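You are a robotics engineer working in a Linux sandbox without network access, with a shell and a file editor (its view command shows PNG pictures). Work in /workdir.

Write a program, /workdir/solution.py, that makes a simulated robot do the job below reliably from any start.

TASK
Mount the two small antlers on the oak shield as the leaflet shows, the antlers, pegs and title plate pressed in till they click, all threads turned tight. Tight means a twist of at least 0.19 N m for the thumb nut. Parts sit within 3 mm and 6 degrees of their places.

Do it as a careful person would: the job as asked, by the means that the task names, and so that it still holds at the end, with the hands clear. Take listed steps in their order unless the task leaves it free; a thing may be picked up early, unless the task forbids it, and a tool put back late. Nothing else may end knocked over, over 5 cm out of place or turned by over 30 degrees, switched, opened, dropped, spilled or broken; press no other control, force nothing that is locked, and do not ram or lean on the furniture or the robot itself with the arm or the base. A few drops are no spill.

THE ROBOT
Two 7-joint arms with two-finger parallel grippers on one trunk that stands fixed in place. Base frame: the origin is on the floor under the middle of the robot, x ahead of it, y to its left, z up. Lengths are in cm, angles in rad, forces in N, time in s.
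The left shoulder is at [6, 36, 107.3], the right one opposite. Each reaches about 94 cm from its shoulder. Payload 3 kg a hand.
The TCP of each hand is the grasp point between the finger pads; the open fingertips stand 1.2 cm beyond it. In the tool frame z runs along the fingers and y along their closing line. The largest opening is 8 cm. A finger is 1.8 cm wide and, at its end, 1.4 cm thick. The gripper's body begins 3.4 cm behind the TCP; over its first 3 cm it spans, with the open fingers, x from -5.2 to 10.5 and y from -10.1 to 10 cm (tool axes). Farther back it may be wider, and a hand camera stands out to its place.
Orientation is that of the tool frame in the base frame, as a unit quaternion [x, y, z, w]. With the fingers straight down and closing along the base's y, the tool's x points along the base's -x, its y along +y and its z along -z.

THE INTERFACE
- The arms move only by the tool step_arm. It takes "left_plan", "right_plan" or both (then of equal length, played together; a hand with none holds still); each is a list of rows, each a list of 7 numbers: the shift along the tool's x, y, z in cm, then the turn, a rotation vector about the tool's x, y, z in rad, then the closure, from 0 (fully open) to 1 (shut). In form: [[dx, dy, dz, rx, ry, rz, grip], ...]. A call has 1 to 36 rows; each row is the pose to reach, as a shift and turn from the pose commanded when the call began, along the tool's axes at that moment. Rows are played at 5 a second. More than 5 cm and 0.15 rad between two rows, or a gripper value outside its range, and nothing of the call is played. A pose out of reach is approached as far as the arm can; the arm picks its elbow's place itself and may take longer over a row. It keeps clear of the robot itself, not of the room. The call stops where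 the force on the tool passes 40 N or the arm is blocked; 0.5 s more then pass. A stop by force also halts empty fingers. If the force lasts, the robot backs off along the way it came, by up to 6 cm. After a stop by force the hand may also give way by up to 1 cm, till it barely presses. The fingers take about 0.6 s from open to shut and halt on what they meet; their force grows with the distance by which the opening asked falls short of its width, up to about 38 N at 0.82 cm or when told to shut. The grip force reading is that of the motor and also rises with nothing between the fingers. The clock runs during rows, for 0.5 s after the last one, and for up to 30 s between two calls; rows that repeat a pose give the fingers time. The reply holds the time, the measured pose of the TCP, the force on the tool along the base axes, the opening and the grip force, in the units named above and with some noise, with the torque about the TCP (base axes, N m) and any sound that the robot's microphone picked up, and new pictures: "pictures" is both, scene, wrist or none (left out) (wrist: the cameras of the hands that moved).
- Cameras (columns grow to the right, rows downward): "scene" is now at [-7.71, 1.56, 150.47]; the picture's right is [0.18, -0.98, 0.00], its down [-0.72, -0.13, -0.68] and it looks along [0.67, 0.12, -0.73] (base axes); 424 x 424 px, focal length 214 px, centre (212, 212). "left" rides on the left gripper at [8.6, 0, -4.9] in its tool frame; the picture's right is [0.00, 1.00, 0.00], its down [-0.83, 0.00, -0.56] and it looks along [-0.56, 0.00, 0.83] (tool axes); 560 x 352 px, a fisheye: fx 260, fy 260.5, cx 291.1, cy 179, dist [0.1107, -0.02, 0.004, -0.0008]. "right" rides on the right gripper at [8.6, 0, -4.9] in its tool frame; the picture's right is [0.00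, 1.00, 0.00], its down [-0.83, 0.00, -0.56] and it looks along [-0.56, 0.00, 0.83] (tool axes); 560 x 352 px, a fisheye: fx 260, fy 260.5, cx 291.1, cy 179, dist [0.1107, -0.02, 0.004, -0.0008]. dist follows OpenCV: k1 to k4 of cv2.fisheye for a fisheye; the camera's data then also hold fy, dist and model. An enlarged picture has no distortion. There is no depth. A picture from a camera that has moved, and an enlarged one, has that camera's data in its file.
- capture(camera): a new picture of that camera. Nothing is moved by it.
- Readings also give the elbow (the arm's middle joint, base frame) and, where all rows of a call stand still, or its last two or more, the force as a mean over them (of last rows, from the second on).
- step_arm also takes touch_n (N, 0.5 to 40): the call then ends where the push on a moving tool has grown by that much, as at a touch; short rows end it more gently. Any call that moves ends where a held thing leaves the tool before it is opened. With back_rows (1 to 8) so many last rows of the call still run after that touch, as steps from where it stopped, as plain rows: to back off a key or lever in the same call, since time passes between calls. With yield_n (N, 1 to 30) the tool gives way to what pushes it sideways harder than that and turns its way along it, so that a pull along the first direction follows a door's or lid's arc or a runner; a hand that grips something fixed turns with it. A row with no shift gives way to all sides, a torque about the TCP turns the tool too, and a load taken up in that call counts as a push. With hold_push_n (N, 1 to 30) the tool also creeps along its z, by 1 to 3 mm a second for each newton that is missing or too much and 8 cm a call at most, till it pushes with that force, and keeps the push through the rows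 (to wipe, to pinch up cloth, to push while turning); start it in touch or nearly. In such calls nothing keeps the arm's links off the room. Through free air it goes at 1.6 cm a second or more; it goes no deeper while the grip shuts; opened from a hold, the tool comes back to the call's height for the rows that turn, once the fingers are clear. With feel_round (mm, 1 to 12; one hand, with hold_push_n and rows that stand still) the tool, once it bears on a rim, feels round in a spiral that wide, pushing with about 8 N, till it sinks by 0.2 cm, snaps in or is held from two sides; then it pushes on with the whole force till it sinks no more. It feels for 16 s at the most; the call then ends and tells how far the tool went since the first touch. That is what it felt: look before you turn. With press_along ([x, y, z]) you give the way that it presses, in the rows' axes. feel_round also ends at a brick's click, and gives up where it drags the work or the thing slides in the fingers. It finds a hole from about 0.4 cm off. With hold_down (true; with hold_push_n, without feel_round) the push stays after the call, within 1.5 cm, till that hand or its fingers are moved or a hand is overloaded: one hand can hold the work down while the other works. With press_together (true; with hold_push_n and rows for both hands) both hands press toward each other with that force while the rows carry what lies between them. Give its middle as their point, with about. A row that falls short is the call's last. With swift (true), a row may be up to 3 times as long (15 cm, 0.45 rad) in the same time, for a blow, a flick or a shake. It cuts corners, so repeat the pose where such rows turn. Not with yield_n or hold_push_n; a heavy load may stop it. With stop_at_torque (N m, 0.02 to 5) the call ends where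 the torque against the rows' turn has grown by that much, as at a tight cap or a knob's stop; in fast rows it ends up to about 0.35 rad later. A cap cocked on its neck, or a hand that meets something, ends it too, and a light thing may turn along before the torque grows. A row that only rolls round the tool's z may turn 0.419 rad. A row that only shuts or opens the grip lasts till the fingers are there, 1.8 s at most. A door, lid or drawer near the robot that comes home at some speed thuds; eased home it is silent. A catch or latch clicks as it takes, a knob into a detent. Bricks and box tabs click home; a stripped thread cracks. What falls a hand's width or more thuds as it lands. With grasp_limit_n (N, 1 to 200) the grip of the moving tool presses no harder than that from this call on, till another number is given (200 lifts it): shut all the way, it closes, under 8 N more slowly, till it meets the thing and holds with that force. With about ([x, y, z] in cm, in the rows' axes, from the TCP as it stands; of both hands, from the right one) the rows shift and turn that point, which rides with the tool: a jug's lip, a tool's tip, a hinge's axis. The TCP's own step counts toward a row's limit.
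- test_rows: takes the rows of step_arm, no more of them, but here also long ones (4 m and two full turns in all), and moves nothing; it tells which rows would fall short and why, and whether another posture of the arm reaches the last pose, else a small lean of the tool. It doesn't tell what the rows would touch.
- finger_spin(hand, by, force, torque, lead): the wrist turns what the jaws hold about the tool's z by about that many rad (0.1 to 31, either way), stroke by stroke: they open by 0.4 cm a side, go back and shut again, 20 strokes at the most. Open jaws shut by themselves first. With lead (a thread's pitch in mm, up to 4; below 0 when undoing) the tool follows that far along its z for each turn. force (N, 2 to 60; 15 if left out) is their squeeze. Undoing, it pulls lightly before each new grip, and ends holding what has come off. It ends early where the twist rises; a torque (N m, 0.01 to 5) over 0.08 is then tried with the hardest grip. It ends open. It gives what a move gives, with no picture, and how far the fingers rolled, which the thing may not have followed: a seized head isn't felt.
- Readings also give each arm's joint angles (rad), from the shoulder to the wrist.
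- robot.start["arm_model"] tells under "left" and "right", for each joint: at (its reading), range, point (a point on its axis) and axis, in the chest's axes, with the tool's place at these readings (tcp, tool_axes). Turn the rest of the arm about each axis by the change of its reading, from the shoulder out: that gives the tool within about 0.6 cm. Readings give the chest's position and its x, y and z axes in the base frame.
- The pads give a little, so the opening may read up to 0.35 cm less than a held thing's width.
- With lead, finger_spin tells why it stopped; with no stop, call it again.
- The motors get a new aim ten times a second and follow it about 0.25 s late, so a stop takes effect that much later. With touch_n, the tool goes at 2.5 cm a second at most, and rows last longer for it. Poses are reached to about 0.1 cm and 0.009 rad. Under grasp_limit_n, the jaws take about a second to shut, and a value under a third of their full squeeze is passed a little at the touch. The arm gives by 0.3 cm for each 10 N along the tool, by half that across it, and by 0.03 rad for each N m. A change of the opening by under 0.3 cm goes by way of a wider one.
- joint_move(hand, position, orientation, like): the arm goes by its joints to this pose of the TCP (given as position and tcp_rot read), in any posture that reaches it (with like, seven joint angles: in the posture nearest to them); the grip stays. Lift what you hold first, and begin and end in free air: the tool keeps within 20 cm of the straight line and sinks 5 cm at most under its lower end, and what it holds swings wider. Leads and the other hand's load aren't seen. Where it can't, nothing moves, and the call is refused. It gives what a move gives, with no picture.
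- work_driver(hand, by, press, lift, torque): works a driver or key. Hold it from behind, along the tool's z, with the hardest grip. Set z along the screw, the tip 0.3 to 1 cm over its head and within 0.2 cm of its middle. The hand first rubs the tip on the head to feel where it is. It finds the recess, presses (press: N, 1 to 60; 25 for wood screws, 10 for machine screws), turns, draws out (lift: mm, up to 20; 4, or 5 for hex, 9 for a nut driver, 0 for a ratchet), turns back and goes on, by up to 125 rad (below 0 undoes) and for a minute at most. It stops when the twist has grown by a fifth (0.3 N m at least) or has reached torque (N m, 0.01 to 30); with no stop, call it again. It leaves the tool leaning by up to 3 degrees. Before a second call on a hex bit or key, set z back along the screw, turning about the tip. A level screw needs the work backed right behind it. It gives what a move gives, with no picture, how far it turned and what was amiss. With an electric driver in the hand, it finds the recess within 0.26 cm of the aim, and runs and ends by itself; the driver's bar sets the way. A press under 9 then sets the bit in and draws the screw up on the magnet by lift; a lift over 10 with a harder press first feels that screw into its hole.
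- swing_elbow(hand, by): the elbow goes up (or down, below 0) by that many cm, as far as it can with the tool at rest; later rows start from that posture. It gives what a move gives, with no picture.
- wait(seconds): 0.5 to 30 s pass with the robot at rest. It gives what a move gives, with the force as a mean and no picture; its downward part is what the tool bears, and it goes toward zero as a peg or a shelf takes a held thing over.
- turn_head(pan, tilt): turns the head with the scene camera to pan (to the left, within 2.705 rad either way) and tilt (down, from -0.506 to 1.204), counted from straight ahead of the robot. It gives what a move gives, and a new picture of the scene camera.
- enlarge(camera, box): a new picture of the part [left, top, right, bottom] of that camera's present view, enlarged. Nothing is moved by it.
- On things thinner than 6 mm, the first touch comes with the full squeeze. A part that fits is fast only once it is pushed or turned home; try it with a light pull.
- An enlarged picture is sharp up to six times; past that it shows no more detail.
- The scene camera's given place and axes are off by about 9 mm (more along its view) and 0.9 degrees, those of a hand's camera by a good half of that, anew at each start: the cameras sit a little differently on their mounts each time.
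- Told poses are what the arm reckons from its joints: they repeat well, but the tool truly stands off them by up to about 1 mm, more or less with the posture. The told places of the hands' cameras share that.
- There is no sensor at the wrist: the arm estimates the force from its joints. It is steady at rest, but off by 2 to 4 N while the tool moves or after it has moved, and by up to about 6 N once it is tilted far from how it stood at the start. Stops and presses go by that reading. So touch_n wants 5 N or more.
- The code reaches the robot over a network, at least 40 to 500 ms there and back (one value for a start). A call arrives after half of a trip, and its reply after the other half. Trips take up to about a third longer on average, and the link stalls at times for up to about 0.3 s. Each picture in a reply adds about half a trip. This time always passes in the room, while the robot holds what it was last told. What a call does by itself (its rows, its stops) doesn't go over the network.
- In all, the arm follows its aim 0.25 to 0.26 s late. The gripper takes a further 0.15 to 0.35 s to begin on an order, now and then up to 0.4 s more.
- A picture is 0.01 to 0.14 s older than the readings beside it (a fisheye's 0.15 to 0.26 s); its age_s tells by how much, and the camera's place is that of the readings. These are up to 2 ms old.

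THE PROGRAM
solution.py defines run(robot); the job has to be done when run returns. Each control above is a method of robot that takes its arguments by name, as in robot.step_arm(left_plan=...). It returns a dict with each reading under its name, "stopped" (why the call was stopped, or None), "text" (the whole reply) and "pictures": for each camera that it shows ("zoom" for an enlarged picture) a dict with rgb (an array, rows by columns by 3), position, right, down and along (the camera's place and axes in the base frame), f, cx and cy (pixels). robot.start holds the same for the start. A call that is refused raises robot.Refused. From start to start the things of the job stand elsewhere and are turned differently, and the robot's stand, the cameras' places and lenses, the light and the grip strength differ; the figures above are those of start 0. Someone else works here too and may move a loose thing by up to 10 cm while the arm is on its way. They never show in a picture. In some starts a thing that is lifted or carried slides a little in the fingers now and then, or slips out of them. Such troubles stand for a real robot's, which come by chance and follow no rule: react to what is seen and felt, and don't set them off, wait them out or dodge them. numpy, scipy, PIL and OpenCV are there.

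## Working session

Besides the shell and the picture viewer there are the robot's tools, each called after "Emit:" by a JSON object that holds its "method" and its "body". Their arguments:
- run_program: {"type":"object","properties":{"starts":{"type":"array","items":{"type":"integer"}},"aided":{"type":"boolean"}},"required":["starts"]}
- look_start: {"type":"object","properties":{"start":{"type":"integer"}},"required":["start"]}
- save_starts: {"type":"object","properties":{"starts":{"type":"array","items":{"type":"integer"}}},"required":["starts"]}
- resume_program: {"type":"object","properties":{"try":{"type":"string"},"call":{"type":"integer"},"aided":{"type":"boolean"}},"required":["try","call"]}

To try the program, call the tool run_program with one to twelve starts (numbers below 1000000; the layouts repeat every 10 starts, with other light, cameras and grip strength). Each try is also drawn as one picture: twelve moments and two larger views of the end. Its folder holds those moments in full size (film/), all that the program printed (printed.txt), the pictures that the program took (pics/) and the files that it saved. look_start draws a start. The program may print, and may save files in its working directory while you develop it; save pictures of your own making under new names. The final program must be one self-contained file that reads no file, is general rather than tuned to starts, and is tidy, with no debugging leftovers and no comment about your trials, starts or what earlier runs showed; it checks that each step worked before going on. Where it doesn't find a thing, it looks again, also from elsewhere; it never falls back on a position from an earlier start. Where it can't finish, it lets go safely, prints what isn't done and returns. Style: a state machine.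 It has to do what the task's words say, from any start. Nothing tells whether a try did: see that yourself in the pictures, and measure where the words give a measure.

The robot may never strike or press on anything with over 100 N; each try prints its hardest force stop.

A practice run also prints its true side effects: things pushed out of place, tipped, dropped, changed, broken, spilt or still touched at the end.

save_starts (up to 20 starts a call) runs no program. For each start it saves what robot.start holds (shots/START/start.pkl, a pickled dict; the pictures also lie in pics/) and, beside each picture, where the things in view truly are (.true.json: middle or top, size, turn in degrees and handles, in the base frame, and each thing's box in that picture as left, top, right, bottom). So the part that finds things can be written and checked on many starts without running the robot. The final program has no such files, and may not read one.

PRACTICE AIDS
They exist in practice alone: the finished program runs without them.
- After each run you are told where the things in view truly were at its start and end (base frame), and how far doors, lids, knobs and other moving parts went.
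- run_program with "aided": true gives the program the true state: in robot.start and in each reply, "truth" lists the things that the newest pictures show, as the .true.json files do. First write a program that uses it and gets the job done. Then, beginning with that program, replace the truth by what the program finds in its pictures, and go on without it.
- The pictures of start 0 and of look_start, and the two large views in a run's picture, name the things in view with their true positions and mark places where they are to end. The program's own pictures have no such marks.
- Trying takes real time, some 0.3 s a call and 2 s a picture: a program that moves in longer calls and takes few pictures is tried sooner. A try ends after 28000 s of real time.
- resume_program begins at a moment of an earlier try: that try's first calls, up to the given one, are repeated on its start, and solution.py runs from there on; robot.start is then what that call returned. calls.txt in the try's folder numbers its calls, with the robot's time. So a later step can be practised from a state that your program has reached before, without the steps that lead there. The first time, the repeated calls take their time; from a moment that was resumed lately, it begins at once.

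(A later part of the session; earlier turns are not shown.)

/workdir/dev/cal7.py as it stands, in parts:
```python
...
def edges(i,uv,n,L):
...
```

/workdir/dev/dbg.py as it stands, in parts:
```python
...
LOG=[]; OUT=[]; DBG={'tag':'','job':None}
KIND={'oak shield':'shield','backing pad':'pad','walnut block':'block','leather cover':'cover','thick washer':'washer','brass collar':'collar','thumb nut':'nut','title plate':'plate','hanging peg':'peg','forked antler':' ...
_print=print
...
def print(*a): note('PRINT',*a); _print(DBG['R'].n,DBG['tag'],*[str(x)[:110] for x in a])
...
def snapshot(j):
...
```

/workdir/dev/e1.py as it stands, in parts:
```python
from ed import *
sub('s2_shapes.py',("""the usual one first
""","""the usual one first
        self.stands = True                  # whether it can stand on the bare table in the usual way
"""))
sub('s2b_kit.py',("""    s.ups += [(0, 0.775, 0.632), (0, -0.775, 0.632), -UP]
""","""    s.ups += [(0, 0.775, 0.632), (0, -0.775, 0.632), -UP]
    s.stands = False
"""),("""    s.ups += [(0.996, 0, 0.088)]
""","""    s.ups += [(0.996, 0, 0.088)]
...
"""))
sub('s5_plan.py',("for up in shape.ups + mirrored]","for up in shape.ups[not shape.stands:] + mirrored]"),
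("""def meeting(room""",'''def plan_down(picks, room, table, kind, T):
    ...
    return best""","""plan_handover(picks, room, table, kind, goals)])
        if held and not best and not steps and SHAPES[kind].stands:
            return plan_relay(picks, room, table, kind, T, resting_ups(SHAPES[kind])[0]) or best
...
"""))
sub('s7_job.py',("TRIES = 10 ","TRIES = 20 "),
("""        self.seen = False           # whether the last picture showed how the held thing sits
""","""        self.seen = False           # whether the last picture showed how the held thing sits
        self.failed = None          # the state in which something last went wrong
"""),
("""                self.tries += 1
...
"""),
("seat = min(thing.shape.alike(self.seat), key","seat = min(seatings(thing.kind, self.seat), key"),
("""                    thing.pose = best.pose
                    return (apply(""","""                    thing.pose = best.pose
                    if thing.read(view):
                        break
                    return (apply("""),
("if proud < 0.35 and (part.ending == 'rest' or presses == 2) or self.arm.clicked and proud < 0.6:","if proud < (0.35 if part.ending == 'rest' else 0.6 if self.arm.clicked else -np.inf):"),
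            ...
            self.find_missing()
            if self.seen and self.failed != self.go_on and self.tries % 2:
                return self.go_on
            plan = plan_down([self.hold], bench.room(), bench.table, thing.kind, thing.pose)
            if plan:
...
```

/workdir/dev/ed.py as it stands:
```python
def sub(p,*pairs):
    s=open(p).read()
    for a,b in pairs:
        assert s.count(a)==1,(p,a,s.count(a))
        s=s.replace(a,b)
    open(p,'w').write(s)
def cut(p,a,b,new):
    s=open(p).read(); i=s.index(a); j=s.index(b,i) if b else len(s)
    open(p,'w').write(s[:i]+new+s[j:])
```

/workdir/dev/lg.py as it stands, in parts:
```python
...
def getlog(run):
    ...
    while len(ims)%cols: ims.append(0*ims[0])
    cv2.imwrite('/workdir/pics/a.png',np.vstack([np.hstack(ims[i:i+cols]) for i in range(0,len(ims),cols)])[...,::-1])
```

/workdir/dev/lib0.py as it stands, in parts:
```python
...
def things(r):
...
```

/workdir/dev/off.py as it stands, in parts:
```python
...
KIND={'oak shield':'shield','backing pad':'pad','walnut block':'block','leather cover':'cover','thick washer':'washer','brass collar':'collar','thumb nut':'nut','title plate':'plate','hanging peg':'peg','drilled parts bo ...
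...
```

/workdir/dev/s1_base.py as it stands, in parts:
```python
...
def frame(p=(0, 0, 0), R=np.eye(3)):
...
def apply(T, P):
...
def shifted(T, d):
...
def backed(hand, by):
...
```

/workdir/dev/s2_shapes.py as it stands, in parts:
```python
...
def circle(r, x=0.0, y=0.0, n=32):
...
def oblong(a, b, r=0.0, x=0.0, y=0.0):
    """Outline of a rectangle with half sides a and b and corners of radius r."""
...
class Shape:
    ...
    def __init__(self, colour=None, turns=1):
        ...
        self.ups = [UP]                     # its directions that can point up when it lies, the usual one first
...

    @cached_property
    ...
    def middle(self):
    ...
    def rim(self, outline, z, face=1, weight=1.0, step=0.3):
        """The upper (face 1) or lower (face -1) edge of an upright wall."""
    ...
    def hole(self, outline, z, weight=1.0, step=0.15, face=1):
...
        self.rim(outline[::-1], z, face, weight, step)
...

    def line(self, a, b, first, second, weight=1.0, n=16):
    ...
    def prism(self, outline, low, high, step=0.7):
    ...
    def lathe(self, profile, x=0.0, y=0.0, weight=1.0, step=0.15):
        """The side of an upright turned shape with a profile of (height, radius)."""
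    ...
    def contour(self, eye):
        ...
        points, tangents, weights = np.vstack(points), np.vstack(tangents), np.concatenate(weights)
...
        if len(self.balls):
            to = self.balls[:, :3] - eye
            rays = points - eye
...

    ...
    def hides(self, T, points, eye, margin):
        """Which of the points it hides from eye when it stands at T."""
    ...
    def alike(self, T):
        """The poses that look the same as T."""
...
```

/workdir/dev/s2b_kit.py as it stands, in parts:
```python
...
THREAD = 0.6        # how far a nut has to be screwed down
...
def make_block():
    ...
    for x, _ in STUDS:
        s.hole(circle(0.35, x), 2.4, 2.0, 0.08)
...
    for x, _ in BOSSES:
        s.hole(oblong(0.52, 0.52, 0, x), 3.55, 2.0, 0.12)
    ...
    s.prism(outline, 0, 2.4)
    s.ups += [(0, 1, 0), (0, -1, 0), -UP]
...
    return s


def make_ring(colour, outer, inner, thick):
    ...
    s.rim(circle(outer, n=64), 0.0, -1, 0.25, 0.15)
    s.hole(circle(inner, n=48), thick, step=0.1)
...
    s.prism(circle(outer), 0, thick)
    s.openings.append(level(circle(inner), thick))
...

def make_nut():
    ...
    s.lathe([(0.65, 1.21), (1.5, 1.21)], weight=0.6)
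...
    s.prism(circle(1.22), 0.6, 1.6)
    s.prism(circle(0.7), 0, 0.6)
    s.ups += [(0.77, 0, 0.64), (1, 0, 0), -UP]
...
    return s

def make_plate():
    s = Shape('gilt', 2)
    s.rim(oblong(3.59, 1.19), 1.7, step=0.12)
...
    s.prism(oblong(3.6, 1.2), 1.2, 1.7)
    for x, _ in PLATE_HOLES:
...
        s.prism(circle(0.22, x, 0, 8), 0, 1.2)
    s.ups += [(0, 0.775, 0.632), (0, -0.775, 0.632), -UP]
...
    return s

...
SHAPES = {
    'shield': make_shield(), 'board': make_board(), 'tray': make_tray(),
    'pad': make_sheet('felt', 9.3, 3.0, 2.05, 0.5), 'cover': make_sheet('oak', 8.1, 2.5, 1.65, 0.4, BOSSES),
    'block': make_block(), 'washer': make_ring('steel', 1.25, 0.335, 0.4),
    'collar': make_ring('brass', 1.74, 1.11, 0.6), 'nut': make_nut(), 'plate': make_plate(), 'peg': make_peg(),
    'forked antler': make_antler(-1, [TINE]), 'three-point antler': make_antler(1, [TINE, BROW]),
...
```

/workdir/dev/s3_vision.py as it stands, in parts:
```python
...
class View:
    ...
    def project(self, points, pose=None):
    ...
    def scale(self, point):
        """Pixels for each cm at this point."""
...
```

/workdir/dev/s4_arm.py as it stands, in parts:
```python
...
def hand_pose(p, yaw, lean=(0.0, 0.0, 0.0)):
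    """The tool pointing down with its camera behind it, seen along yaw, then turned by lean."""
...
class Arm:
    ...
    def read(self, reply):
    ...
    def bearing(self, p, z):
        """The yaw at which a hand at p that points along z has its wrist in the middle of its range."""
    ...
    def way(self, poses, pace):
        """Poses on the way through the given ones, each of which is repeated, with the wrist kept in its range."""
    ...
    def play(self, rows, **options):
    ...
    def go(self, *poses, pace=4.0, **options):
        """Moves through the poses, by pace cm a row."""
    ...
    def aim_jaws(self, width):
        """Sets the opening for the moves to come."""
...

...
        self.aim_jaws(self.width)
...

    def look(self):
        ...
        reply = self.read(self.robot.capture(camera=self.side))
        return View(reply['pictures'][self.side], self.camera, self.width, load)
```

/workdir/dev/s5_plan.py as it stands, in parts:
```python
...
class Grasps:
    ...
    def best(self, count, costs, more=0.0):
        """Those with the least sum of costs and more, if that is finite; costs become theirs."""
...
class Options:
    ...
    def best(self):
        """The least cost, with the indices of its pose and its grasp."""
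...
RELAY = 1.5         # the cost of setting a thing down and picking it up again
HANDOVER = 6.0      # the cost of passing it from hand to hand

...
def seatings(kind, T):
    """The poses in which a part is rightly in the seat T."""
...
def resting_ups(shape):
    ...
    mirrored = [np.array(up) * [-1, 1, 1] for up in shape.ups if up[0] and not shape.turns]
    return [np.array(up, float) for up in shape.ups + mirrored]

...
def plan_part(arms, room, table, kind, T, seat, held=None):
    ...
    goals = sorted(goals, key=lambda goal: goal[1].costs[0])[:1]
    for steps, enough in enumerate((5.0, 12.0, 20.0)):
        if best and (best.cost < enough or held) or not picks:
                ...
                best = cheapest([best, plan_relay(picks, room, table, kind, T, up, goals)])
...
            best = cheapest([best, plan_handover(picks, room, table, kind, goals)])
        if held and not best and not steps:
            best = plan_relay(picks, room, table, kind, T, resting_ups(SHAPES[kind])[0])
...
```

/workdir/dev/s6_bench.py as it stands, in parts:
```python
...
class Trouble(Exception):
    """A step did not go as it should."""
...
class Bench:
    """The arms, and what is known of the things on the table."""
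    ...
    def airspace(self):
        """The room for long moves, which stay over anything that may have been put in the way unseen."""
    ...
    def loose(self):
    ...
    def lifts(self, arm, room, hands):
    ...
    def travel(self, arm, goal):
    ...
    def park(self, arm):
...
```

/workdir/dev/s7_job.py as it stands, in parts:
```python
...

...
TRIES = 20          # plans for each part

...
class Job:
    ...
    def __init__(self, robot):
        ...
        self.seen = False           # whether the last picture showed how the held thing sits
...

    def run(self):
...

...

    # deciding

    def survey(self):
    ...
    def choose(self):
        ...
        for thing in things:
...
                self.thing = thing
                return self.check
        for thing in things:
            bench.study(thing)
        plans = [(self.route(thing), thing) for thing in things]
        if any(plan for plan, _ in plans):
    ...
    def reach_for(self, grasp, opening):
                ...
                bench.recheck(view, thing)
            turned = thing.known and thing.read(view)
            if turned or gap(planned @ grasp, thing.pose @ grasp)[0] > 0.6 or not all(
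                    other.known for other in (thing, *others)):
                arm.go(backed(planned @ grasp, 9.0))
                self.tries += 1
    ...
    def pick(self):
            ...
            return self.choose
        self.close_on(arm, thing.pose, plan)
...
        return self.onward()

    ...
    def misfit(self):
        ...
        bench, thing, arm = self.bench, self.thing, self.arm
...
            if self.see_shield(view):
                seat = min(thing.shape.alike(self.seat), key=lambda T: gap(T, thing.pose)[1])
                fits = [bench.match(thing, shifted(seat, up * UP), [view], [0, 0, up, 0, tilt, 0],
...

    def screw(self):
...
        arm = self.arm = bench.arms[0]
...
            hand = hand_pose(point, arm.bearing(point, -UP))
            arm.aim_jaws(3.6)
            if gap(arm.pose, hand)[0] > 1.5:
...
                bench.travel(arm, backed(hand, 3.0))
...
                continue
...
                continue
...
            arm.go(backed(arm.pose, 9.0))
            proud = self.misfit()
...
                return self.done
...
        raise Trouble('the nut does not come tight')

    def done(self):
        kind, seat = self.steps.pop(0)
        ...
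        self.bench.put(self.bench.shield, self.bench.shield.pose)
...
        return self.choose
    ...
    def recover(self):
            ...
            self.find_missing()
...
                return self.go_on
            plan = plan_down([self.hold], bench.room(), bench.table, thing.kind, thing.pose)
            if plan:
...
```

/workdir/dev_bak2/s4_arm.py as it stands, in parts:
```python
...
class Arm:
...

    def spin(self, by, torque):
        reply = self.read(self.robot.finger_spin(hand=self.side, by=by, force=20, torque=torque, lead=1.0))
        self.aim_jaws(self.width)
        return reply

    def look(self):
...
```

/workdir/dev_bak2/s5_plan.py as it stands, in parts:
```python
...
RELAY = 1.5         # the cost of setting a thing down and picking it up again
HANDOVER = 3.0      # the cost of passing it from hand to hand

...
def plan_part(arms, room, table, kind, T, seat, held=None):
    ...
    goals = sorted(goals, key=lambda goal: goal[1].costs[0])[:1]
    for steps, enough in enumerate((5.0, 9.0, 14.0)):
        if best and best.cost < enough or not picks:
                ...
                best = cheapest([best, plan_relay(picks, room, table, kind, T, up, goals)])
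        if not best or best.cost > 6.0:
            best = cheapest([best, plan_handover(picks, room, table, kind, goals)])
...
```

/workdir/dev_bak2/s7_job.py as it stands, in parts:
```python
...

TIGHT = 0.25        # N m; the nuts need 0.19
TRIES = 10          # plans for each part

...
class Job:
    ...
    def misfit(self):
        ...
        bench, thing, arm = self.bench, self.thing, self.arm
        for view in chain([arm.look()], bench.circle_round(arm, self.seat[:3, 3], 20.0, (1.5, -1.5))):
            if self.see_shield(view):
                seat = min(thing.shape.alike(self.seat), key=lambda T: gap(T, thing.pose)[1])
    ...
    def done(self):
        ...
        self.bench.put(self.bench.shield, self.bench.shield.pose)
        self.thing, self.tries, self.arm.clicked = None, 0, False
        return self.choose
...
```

```bash
cd /workdir/dev; cat > e2.py <<'EOF'
from ed import *
sub('s2_shapes.py',("""        self.stands = True                  # whether it can stand on the bare table in the usual way
""","""        self.exact = False                  # whether its pieces are true enough to hide its own edges
"""),
("""        self.rim(outline[::-1], z, face, weight, step)
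""","""        n = len(self.edges)
        self.rim(outline[::-1], z, face, weight, step)
        self.edges[n:, 9:12] = UP * face
"""),
("""        if len(self.balls):
            to =""","""        if self.exact:
            weights = weights * ~self.hides(np.eye(4), points, eye, -0.06)
        if len(self.balls):
            to ="""))
sub('s2b_kit.py',("""(0, -0.775, 0.632), -UP]
    s.stands = False
""","""(0, -0.775, 0.632), -UP]
    s.exact = True
"""),("    s.stands = False\n",""),
("""    s.rim(oblong(3.59, 1.19), 1.7, step=0.12)
""","""    s.rim(oblong(3.59, 1.19), 1.7, step=0.12)
    s.rim(oblong(3.59, 1.19), 1.2, -1, 0.4, 0.2)
"""),
("""        s.prism(circle(0.22, x, 0, 8), 0, 1.2)
""","""        s.lathe([(0.0, 0.22), (1.1, 0.22)], x)
        s.prism(circle(0.22, x, 0, 8), 0, 1.2)
"""),
("""    s.prism(circle(1.22), 0.6, 1.6)
""","""    s.lathe([(0.05, 0.68), (0.55, 0.68)], step=0.08)
    s.rim(circle(0.68), 0.0, -1, step=0.1)
    s.hole(circle(0.3), 0.0, 1.5, 0.07, -1)
    s.prism(circle(1.22), 0.6, 1.6)
"""),
("""(1, 0, 0), -UP]
""","""(1, 0, 0), -UP]
    s.exact = True
"""),
("""    s.hole(circle(inner, n=48), thick, step=0.1)
""","""    s.hole(circle(inner, n=48), thick, step=0.1)
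    s.hole(circle(inner, n=48), 0.0, step=0.1, face=-1)
"""),
("""        s.hole(circle(0.35, x), 2.4, 2.0, 0.08)
""","""        s.hole(circle(0.35, x), 2.4, 2.0, 0.08)
        s.hole(circle(0.35, x), 0.0, 2.0, 0.08, -1)
"""),
("""    s.ups += [(0, 1, 0), (0, -1, 0), -UP]
""","""    s.ups += [(0, 1, 0), (0, -1, 0), -UP]
    s.exact = True
"""))
sub('s5_plan.py',("shape.ups[not shape.stands:] + mirrored","shape.ups + mirrored"),(" and not steps and SHAPES[kind].stands:"," and not steps:"),("HANDOVER = 3.0 ","HANDOVER = 6.0 "),("if not best or best.cost > 6.0:","if not best or best.cost > HANDOVER + 3:"),("enumerate((5.0, 9.0, 14.0))","enumerate((5.0, 12.0, 20.0))"))
sub('s4_arm.py',("""    def spin(self, by, torque):
        reply = self.read(self.robot.finger_spin(hand=self.side, by=by, force=20, torque=torque, lead=1.0))
        self.aim_jaws(self.width)
        return reply
""",'''    def spin(self, by, force, torque):
        """Screws in what is between the fingers, and tells whether the twist rose to that torque."""
        reply = self.read(self.robot.finger_spin(hand=self.side, by=by, force=force, torque=torque, lead=1.0))
        self.aim_jaws(self.width)
        return 'rose to the torque' in reply['text']
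'''))
sub('s7_job.py',("TIGHT = 0.25        # N m; the nuts need 0.19\n","SNUG = 0.25         # N m; a nut needs 0.19\nTIGHT = 0.5         # N m; more than the hardest grip passes on, as the wrist reads twists only roughly\n"),
("""        self.failed = None          # the state in which something last went wrong
""","""        self.failed = None          # the state in which something went wrong since the last grasp
        self.retried = False        # whether the held thing has had a second try
"""),
("""            bench.study(thing)
        plans""","""            if self.seated(thing) and (self.failed != self.check or self.part.ending == 'screw' or self.arm.clicked):
                self.thing = thing
                return self.check
        for thing in things:
            bench.study(thing)
        plans"""),
("""    # deciding
""",'''    def seated(self, thing):
        """Whether the thing is on or in its seat, if perhaps not all the way."""
        return self.astray(thing, self.seat) < 0.6 and (thing.pose - self.seat)[2, 3] < self.part.entry - 0.2

    # deciding
'''),
("""        self.close_on(arm, thing.pose, plan)
""","""        self.close_on(arm, thing.pose, plan)
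        self.failed, self.retried = None, False
"""),
("""            if self.seen and self.failed != self.go_on and self.tries % 2:
                return self.go_on
""","""            if self.seen and not self.retried and self.failed != self.go_on:
                self.retried = True
                return self.go_on
"""),
("""        for view in chain([arm.look()], bench.circle_round(arm, self.seat[:3, 3], 20.0, (1.5, -1.5))):
""","""        near = [arm.look()] if gap(arm.pose, self.seat)[0] < 18 else []
        for view in chain(near, bench.circle_round(arm, self.seat[:3, 3], 20.0, (1.5, -1.5, 0.0))):
"""),
("seat = min(seatings(thing.kind, self.seat), key","seat = min(thing.shape.alike(self.seat), key"),
("""                    if thing.read(view):
                        break
""","""                    thing.read(view)
                    if thing.kind in READERS and gap(thing.pose, self.seat)[1] > 2:
                        return None
"""),
("self.thing, self.tries, self.arm.clicked = None, 0, False","self.thing, self.failed, self.tries, self.arm.clicked = None, None, 0, False"))
cut('s7_job.py',"    def screw(self):","    def done(self):",'''    def screw(self):
        """Spins the nut down with an upright hand, centred anew each time, and tightens it with the hardest grip."""
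        bench, snug = self.bench, False
        arm = self.arm = bench.arms[0]
        for n in range(8):
            point = apply(self.seat, 1.4 * UP)
            hand = hand_pose(point, arm.bearing(point, -UP))
            arm.aim_jaws(3.6)
            if gap(arm.pose, hand)[0] > 1.5:
                self.thing.pose = self.seat
                bench.travel(arm, backed(hand, 3.0))
            if not self.see_shield(arm.look()):
                continue
            self.creep(arm, frame(apply(self.seat, 1.4 * UP), hand[:3, :3]), 0.08)
            if not snug:
                snug = arm.spin(15.0, 20 if n < 3 else 60, SNUG)
                continue
            arm.spin(2.0, 60, TIGHT)
            arm.go(backed(arm.pose, 9.0))
            proud = self.misfit()
            if proud is not None and proud < 0.2 - THREAD:
                return self.done
            snug = False
        raise Trouble('the nut does not come tight')

''')
EOF
python3 e2.py; cat > t20.py <<'EOF'
# refit logged single-view fits of some kinds with the present models
from lg import *
run=sys.argv[1]; kinds=sys.argv[2].split(','); a,b=int(sys.argv[3]),int(sys.argv[4])
log,S,cams,view=getlog(run); out=[]
for e in log:
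    if a<=e['n']<=b:
        for k in kinds:
            fs=[f for f in e['fits'] if f[0]==k]
            if fs:
                f=max(fs,key=lambda f:f[3]); v=view(e); v.load=[l for l in v.load if l[0] is not SHAPES[k]]
                g=fit(SHAPES[k],f[2],[v],[0.3,0.3,0.3*(k=='plate'),0,0,0],[.5,.5,.04 if k!='plate' else .3,.015,.015,.2]); c=apply(g.pose,SHAPES[k].middle)
                t=min([t for t in e['truth'] if KIND.get(t['name'])==k],key=lambda t:norm(np.array(t['centre'])-c))
                out.append(f"{e['n']} {k[:2]} t{t['tilt']} {f[3]:.2f}>{g.match:.2f} e{norm(apply(f[2],SHAPES[k].middle)-t['centre']):.2f}>{norm(c-t['centre']):.2f}")
print(' | '.join(out))
EOF
python3 t20.py 027_start30 nut 135 200; python3 t20.py 027_start30 nut 470 530;  python3 t20.py 027_start33 plate 280 335; python3 t20.py 027_start34 plate,nut,block 50 300
```

```text
141 nu t0 0.97>0.98 e0.07>0.07 | 143 nu t0 0.89>0.91 e0.08>0.10 | 145 nu t0 0.89>0.88 e0.08>0.09 | 158 nu t0 1.00>1.00 e0.11>0.11 | 160 nu t0 0.87>0.88 e0.13>0.13 | 162 nu t0 0.88>0.89 e0.12>0.12 | 175 nu t90 0.78>0.96 e0.10>0.10 | 177 nu t90 0.56>0.79 e0.14>0.13 | 187 nu t90 0.46>0.44 e0.32>0.32 | 197 nu t90 0.66>0.88 e0.17>0.17 | 199 nu t90 0.50>0.67 e0.13>0.17
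472 nu t90 0.81>0.81 e0.08>0.05 | 474 nu t90 0.64>0.62 e0.05>0.02 | 476 nu t90 0.61>0.78 e0.08>0.09 | 486 nu t90 0.63>0.67 e0.06>0.02 | 488 nu t90 0.68>0.83 e0.08>0.10 | 492 nu t90 0.54>0.77 e0.14>0.12 | 502 nu t90 0.66>0.62 e0.06>0.03 | 504 nu t90 0.63>0.78 e0.06>0.08 | 507 nu t90 0.48>0.80 e0.12>0.10 | 517 nu t90 0.59>0.58 e0.07>0.03 | 527 nu t90 0.63>0.56 e0.08>0.05 | 529 nu t90 0.60>0.77 e0.08>0.09
296 pl t0 1.00>0.97 e0.14>0.10 | 298 pl t0 1.00>0.90 e0.12>0.12 | 300 pl t0 1.00>1.00 e0.15>0.14 | 302 pl t0 1.00>1.00 e0.17>0.20 | 305 pl t0 1.00>1.00 e0.19>0.20 | 309 pl t100 1.00>1.00 e0.07>0.07 | 312 pl t100 1.00>0.96 e0.16>0.28 | 314 pl t100 1.00>1.00 e0.53>0.30 | 319 pl t100 1.00>0.92 e0.57>0.32 | 322 pl t84 1.00>0.83 e0.59>0.38 | 332 pl t84 1.00>0.79 e0.51>0.30
63 bl t0 0.98>0.98 e0.16>0.15 | 65 bl t0 0.97>0.97 e0.16>0.17 | 68 bl t0 0.98>0.98 e0.15>0.15 | 71 bl t0 0.99>0.99 e0.17>0.17 | 73 bl t0 0.94>0.94 e0.16>0.16 | 76 bl t0 0.89>0.92 e0.16>0.17 | 79 bl t0 0.92>0.88 e0.07>0.07 | 83 bl t0 0.84>0.85 e0.10>0.10 | 85 bl t0 0.96>0.85 e0.09>0.08 | 88 bl t0 0.96>0.91 e0.17>0.17 | 123 pl t0 1.00>0.97 e0.23>0.22 | 141 pl t0 1.00>0.94 e0.24>0.21 | 141 nu t0 0.95>0.95 e0.04>0.04 | 143 nu t0 0.94>0.94 e0.11>0.10 | 145 nu t0 0.93>0.93 e0.14>0.14 | 148 nu t1 0.94>0.93 e0.14>0.14 | 152 nu t0 0.94>0.94 e0.15>0.15 | 155 nu t0 0.96>0.96 e0.06>0.07 | 174 nu t0 0.97>0.97 e0.12>0.11 | 176 nu t0 1.00>1.00 e0.14>0.14 | 178 nu t0 0.99>0.99 e0.15>0.15 | 181 nu t0 0.89>0.89 e0.16>0.16 | 186 nu t0 0.97>0.97 e0.08>0.08 | 190 nu t0 0.97>0.97 e0.15>0.15 | 193 nu t0 1.00>1.00 e0.17>0.17 | 217 nu t0 0.97>0.97 e0.07>0.07 | 219 pl t0 1.00>0.92 e0.19>0.17 | 235 pl t0 1.00>0.90 e0.07>0.05 | 252 pl t0 0.89>0.92 e0.21>0.10 | 254 pl t0 0.97>0.88 e0.19>0.05 | 256 pl t0 0.90>0.84 e0.45>0.10 | 261 pl t2 0.95>0.92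 e0.50>0.26 | 266 pl t1 0.96>0.85 e0.43>0.57 | 274 pl t0 1.00>0.98 e0.08>0.13 | 280 pl t0 1.00>1.00 e0.12>0.12
```

```bash
cd /workdir/dev; cat > t21.py <<'EOF'
from lg import *
ims=[]
for run,ns in (('027_start33',(305,309,314,322)),('027_start34',(254,256,261,266))):
  log,S,cams,view=getlog(run)
  for e in log:
    if e['n'] in ns:
        v=view(e); k='plate'; f=max([f for f in e['fits'] if f[0]==k],key=lambda f:f[3]); v.load=[]
        g=fit(SHAPES[k],f[2],[v],[0.3,0.3,0.3,0,0,0],[.5,.5,.3,.015,.015,.2]); c=apply(g.pose,SHAPES[k].middle)
        t=[t for t in e['truth'] if t['name']=='title plate'][0]; print(e['n'],e['tag'],c-t['centre'],t['size'],round(g.match,2))
        uv=v.project(c); r=4.4*v.scale(c); z=400/(2*r)
        im=draw(v,[(SHAPES[k],g.pose)],zoom=z); ims.append(cv2.getRectSubPix(im,(400,400),tuple(map(float,(uv+.5)*z)))); cv2.putText(ims[-1],f"{e['n']}",(4,16),0,.55,(255,255,0),1)
cv2.imwrite('/workdir/pics/a.png',np.vstack([np.hstack(ims[i:i+4]) for i in range(0,len(ims),4)])[...,::-1])
EOF
python3 t21.py; awk '$1>=254 && $1<=270' ../runs/027_start34/trace.txt | cut -c1-220
```

```text
305 plate.pick [-0.057  0.174  0.076] [7.2, 2.4, 1.7] 1.0
309 plate.hand_over [0.028 0.064 0.019] [7.2, 2.4, 1.7] 1.0
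314 plate.hand_over [ 0.089 -0.028 -0.284] [7.2, 2.4, 1.7] 1.0
322 plate.hand_over [ 0.088  0.124 -0.343] [7.2, 2.4, 1.7] 0.83
254 plate.pick [ 0.021 -0.013  0.045] [7.2, 2.4, 1.7] 0.88
256 plate.pick [-0.018 -0.015  0.102] [7.2, 2.4, 1.7] 0.84
261 plate.insert [-0.056 -0.257  0.018] [7.2, 2.4, 1.7] 0.92
266 plate.insert [-0.184 -0.533 -0.07 ] [7.2, 2.4, 1.7] 0.85
 254       fit plate m0.97 s1.00 d [0.   0.04 0.03] [ 0.  -0.8  0. ] err [ 0.18 -0.02 -0.06] tilt 1.2/0
 255     l {'touch_n': 8} [ 68.78 -14.67  77.05] w 7.99 F [ 0.7 -0.2 -0.4] Tz -0.05 
 256       fit plate m0.90 s1.00 d [0.24 0.17 0.03] [-0.2 -0.9 -0.2] err [ 0.42  0.15 -0.03] tilt 2.1/0
 257     l {'touch_n': 8} [ 69.06 -14.63  77.08] w 7.99 F [ 0.4 -0.5 -0.9] Tz 0.16 
 258     l {'touch_n': 8} [ 68.99 -14.58  77.15] w 7.99 F [ 0.2 -0.7 -0.9] Tz -0.1 
 259     l {'grasp_limit_n': 30} [ 68.98 -14.58  77.14] w 7.15 F [ 1.2 -0.4 -0.5] Tz -0.01 
 259 == plate.insert tries 0 t 881.4
 261       fit plate m0.95 s0.76 d [-0.   -0.01  0.02] [ 1.2 -0.2 -0.1] err [-0.13 -0.48 -0.06] tilt 1.0/2
 261       fit shield m0.86 s0.54 d [ 0.02 -0.14  0.02] [-0.1  0.  -0.4] err [ 0.   -0.1   0.02] tilt 0.1/0
 264     l {'touch_n': 6} [74.9  23.72 78.35] w 7.15 F [ 1.5 -1.6  1.5] Tz 0.07 stopped in row 4 (left hand): TOUCH
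 265     l {'hold_push_n': 8.0, 'feel_round': 3.0} [74.76 23.39 77.42] w 7.15 F [-0.1 -0.8  2.5] Tz 0.0 the left tool went since the first touch: [-0.17, -0.34, -0.94] | stopped in row 3 (left hand): it sank and bears ag
 266       fit plate m0.96 s0.76 d [ 0.    0.02 -0.  ] [-0.1  0.1  0.1] err [-0.09 -0.42 -0.04] tilt 0.4/1
 266       fit shield m0.73 s0.34 d [-0.03  0.09  0.01] [-0.  -0.   0.3] err [-0.03 -0.01  0.01] tilt 0.0/0
 266 == plate.push_home tries 0 t None
 267     l {'hold_push_n': 10} [74.78 23.39 77.41] w 7.15 F [-6.9  1.3 17. ] Tz -0.04 
 268     l {'hold_push_n': 16} [74.79 23.38 77.41] w 7.15 F [-4.8 -0.9 13.7] Tz 0.09 
 269     l {'hold_push_n': 16} [74.8  23.38 77.41] w 7.15 F [-8.2  1.6 22.8] Tz 0.07 
 270     l {'hold_push_n': 24} [74.81 23.38 77.4 ] w 7.15 F [-10.1   0.   23.1] Tz 0.17 
```

View /workdir/pics/a.png

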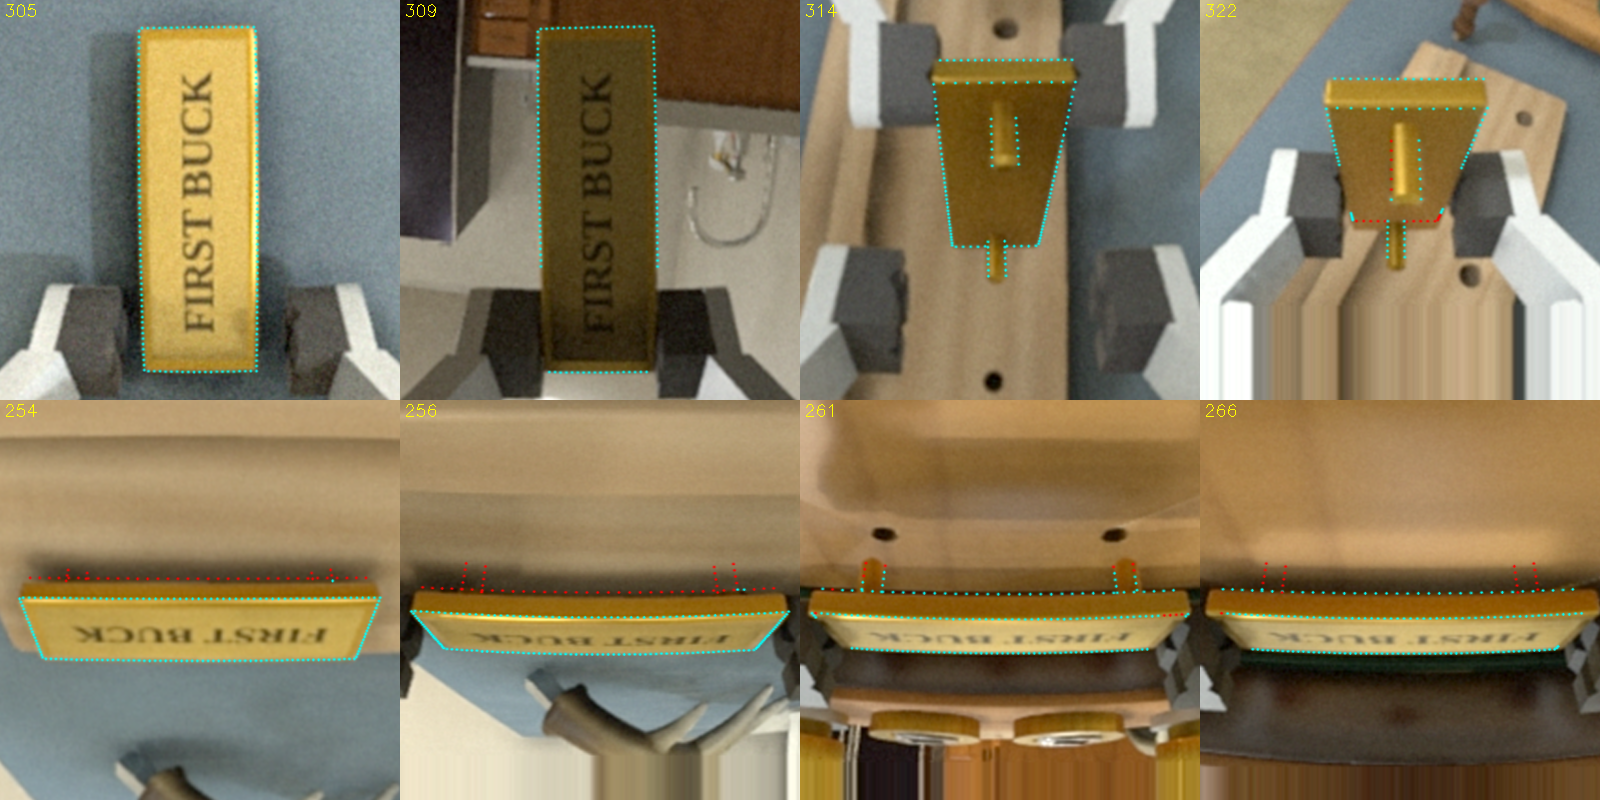

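```bash
cd /workdir/dev; cat > x6.py <<'EOF'
# dataset of dropped parts (debug only)
DROPS=[]
def _drop(self):
    arm,bench,thing,R=self.arm,self.bench,self.thing,DBG['R']; rng=DBG['rng']
    goal=shifted(self.seating(0.0)[0],(self.part.entry+1)*UP)@arm.grasp if self.plan.spot is None else shifted(self.plan.spot,2.5*UP)@arm.grasp
    for o in bench.arms:
        if o is not arm: bench.park(o)
    way=np.array([arm.pose]+arm.way([goal],2.0)); h=(way[:,2,3]+bench.lifts(arm,bench.airspace(),way)).max()
    way=arm.way([shifted(T,max(h-T[2,3],0)*UP) for T in (arm.pose,goal)],3.0)
    k=min(len(way),int(rng.integers(6,15)) if rng.random()<0.5 and thing.kind!='cover' else int(len(way)*rng.uniform(0.55,0.97))); way=way[:k]
    while len(way)>12: arm.play(arm.rows(way[:8])); way=way[8:]
    rows=arm.rows(way)
    for r in rows[-3:]: r[6]=float(np.clip(1-(arm.width+0.5)/8,0,1))
    arm.play(rows); arm.load=None; last=thing.pose
    self.let_go(arm,arm.width+1.0); thing.known=False
    DBG['tag']=thing.kind[:6]+'.far'; n0=R.n
    point=np.r_[np.clip(thing.middle[:2],*(bench.table+[[4],[-4]])),TABLE+1]
    list(bench.circle_round(bench.nearest_arm(point),point,25.0,(2.0,0.0,-2.0)))
    tr=[t for e in LOG[-3:] for t in e['truth'] if KIND.get(t['name'])==thing.kind]
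    others=[t for t in bench.things if t.kind==thing.kind and t is not thing]; old=[d['true']['centre'] for d in DROPS if d['kind']==thing.kind and d['true']]
    tr=[t for t in tr if all(norm(o.middle-t['centre'])>1.2 for o in others) and all(norm(np.array(c)-t['centre'])>1 for c in old)]
    t=min(tr,key=lambda t:norm(point-t['centre'])) if tr else None; n1=R.n
    if t:
        DBG['tag']=thing.kind[:6]+'.near'; c=np.array(t['centre'])+rng.normal(size=3)*0.4
        list(bench.circle_round(bench.nearest_arm(c),c,14+thing.shape.radius,(1.0,-1.0,2.8)))
    DROPS.append(dict(kind=thing.kind,last=last,true=t,n=(n0,n1,R.n),snap=snapshot(self),index=bench.things.index(thing)))
    pickle.dump(DROPS,open('drops.pkl','wb'))
    return _skip(self)
def _skip(self):
    kind,_=self.steps.pop(0); b=self.bench
    th=self.thing if self.thing in b.things and self.thing.kind==kind else [t for t in b.loose() if t.kind==kind][0]
    b.things.remove(th); self.thing=None; self.tries=0
    return self.choose
_onward=Job.onward
def onward(self):
    if self.thing.kind!=self.steps[0][0] or DBG['mount'] and self.thing.kind in DBG['mount']: return _onward(self)
    def drop(): return _drop(self)
    return drop
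Job.onward=onward
_choose=Job.choose
def choose(self):
    if self.steps and self.tries>=3 and self.steps[0][0] not in DBG['mount']: return _skip(self)
    return _choose(self)
Job.choose=choose
Job.find_missing=lambda self: [self.bench.things.remove(t) for t in self.bench.loose() if 0] is not None and all([setattr(t,'known',t.pose is not None) is None for t in self.bench.things])
Bench.study=lambda *a:None
overreach=lambda *a:np.zeros(1)
_run=run
def run(robot):
    seed=int(robot.start['pictures']['left']['rgb'].sum())%10007; DBG['rng']=np.random.default_rng(seed)
    DBG['mount']=[(),('pad','block'),('pad','block')][seed%3]; _print('mount',DBG['mount'])
    if seed%2:
        for rows in ([[0,0,-5,0,0,0,0]],[[0,0,-3,0,0,0,0],[-70,0,0,0,0,0,0]],[[0,0,-3,0,0,3.0,0],[0,0,-3,0,0,6.0,0]]):
            r=robot.test_rows(left_plan=rows); _print([k for k in r if not k.startswith(('left','right'))],r['stopped'],r['text'][:330])
    _run(robot)
EOF
python3 mk.py extra x6.py
```

```text
(no output)
```

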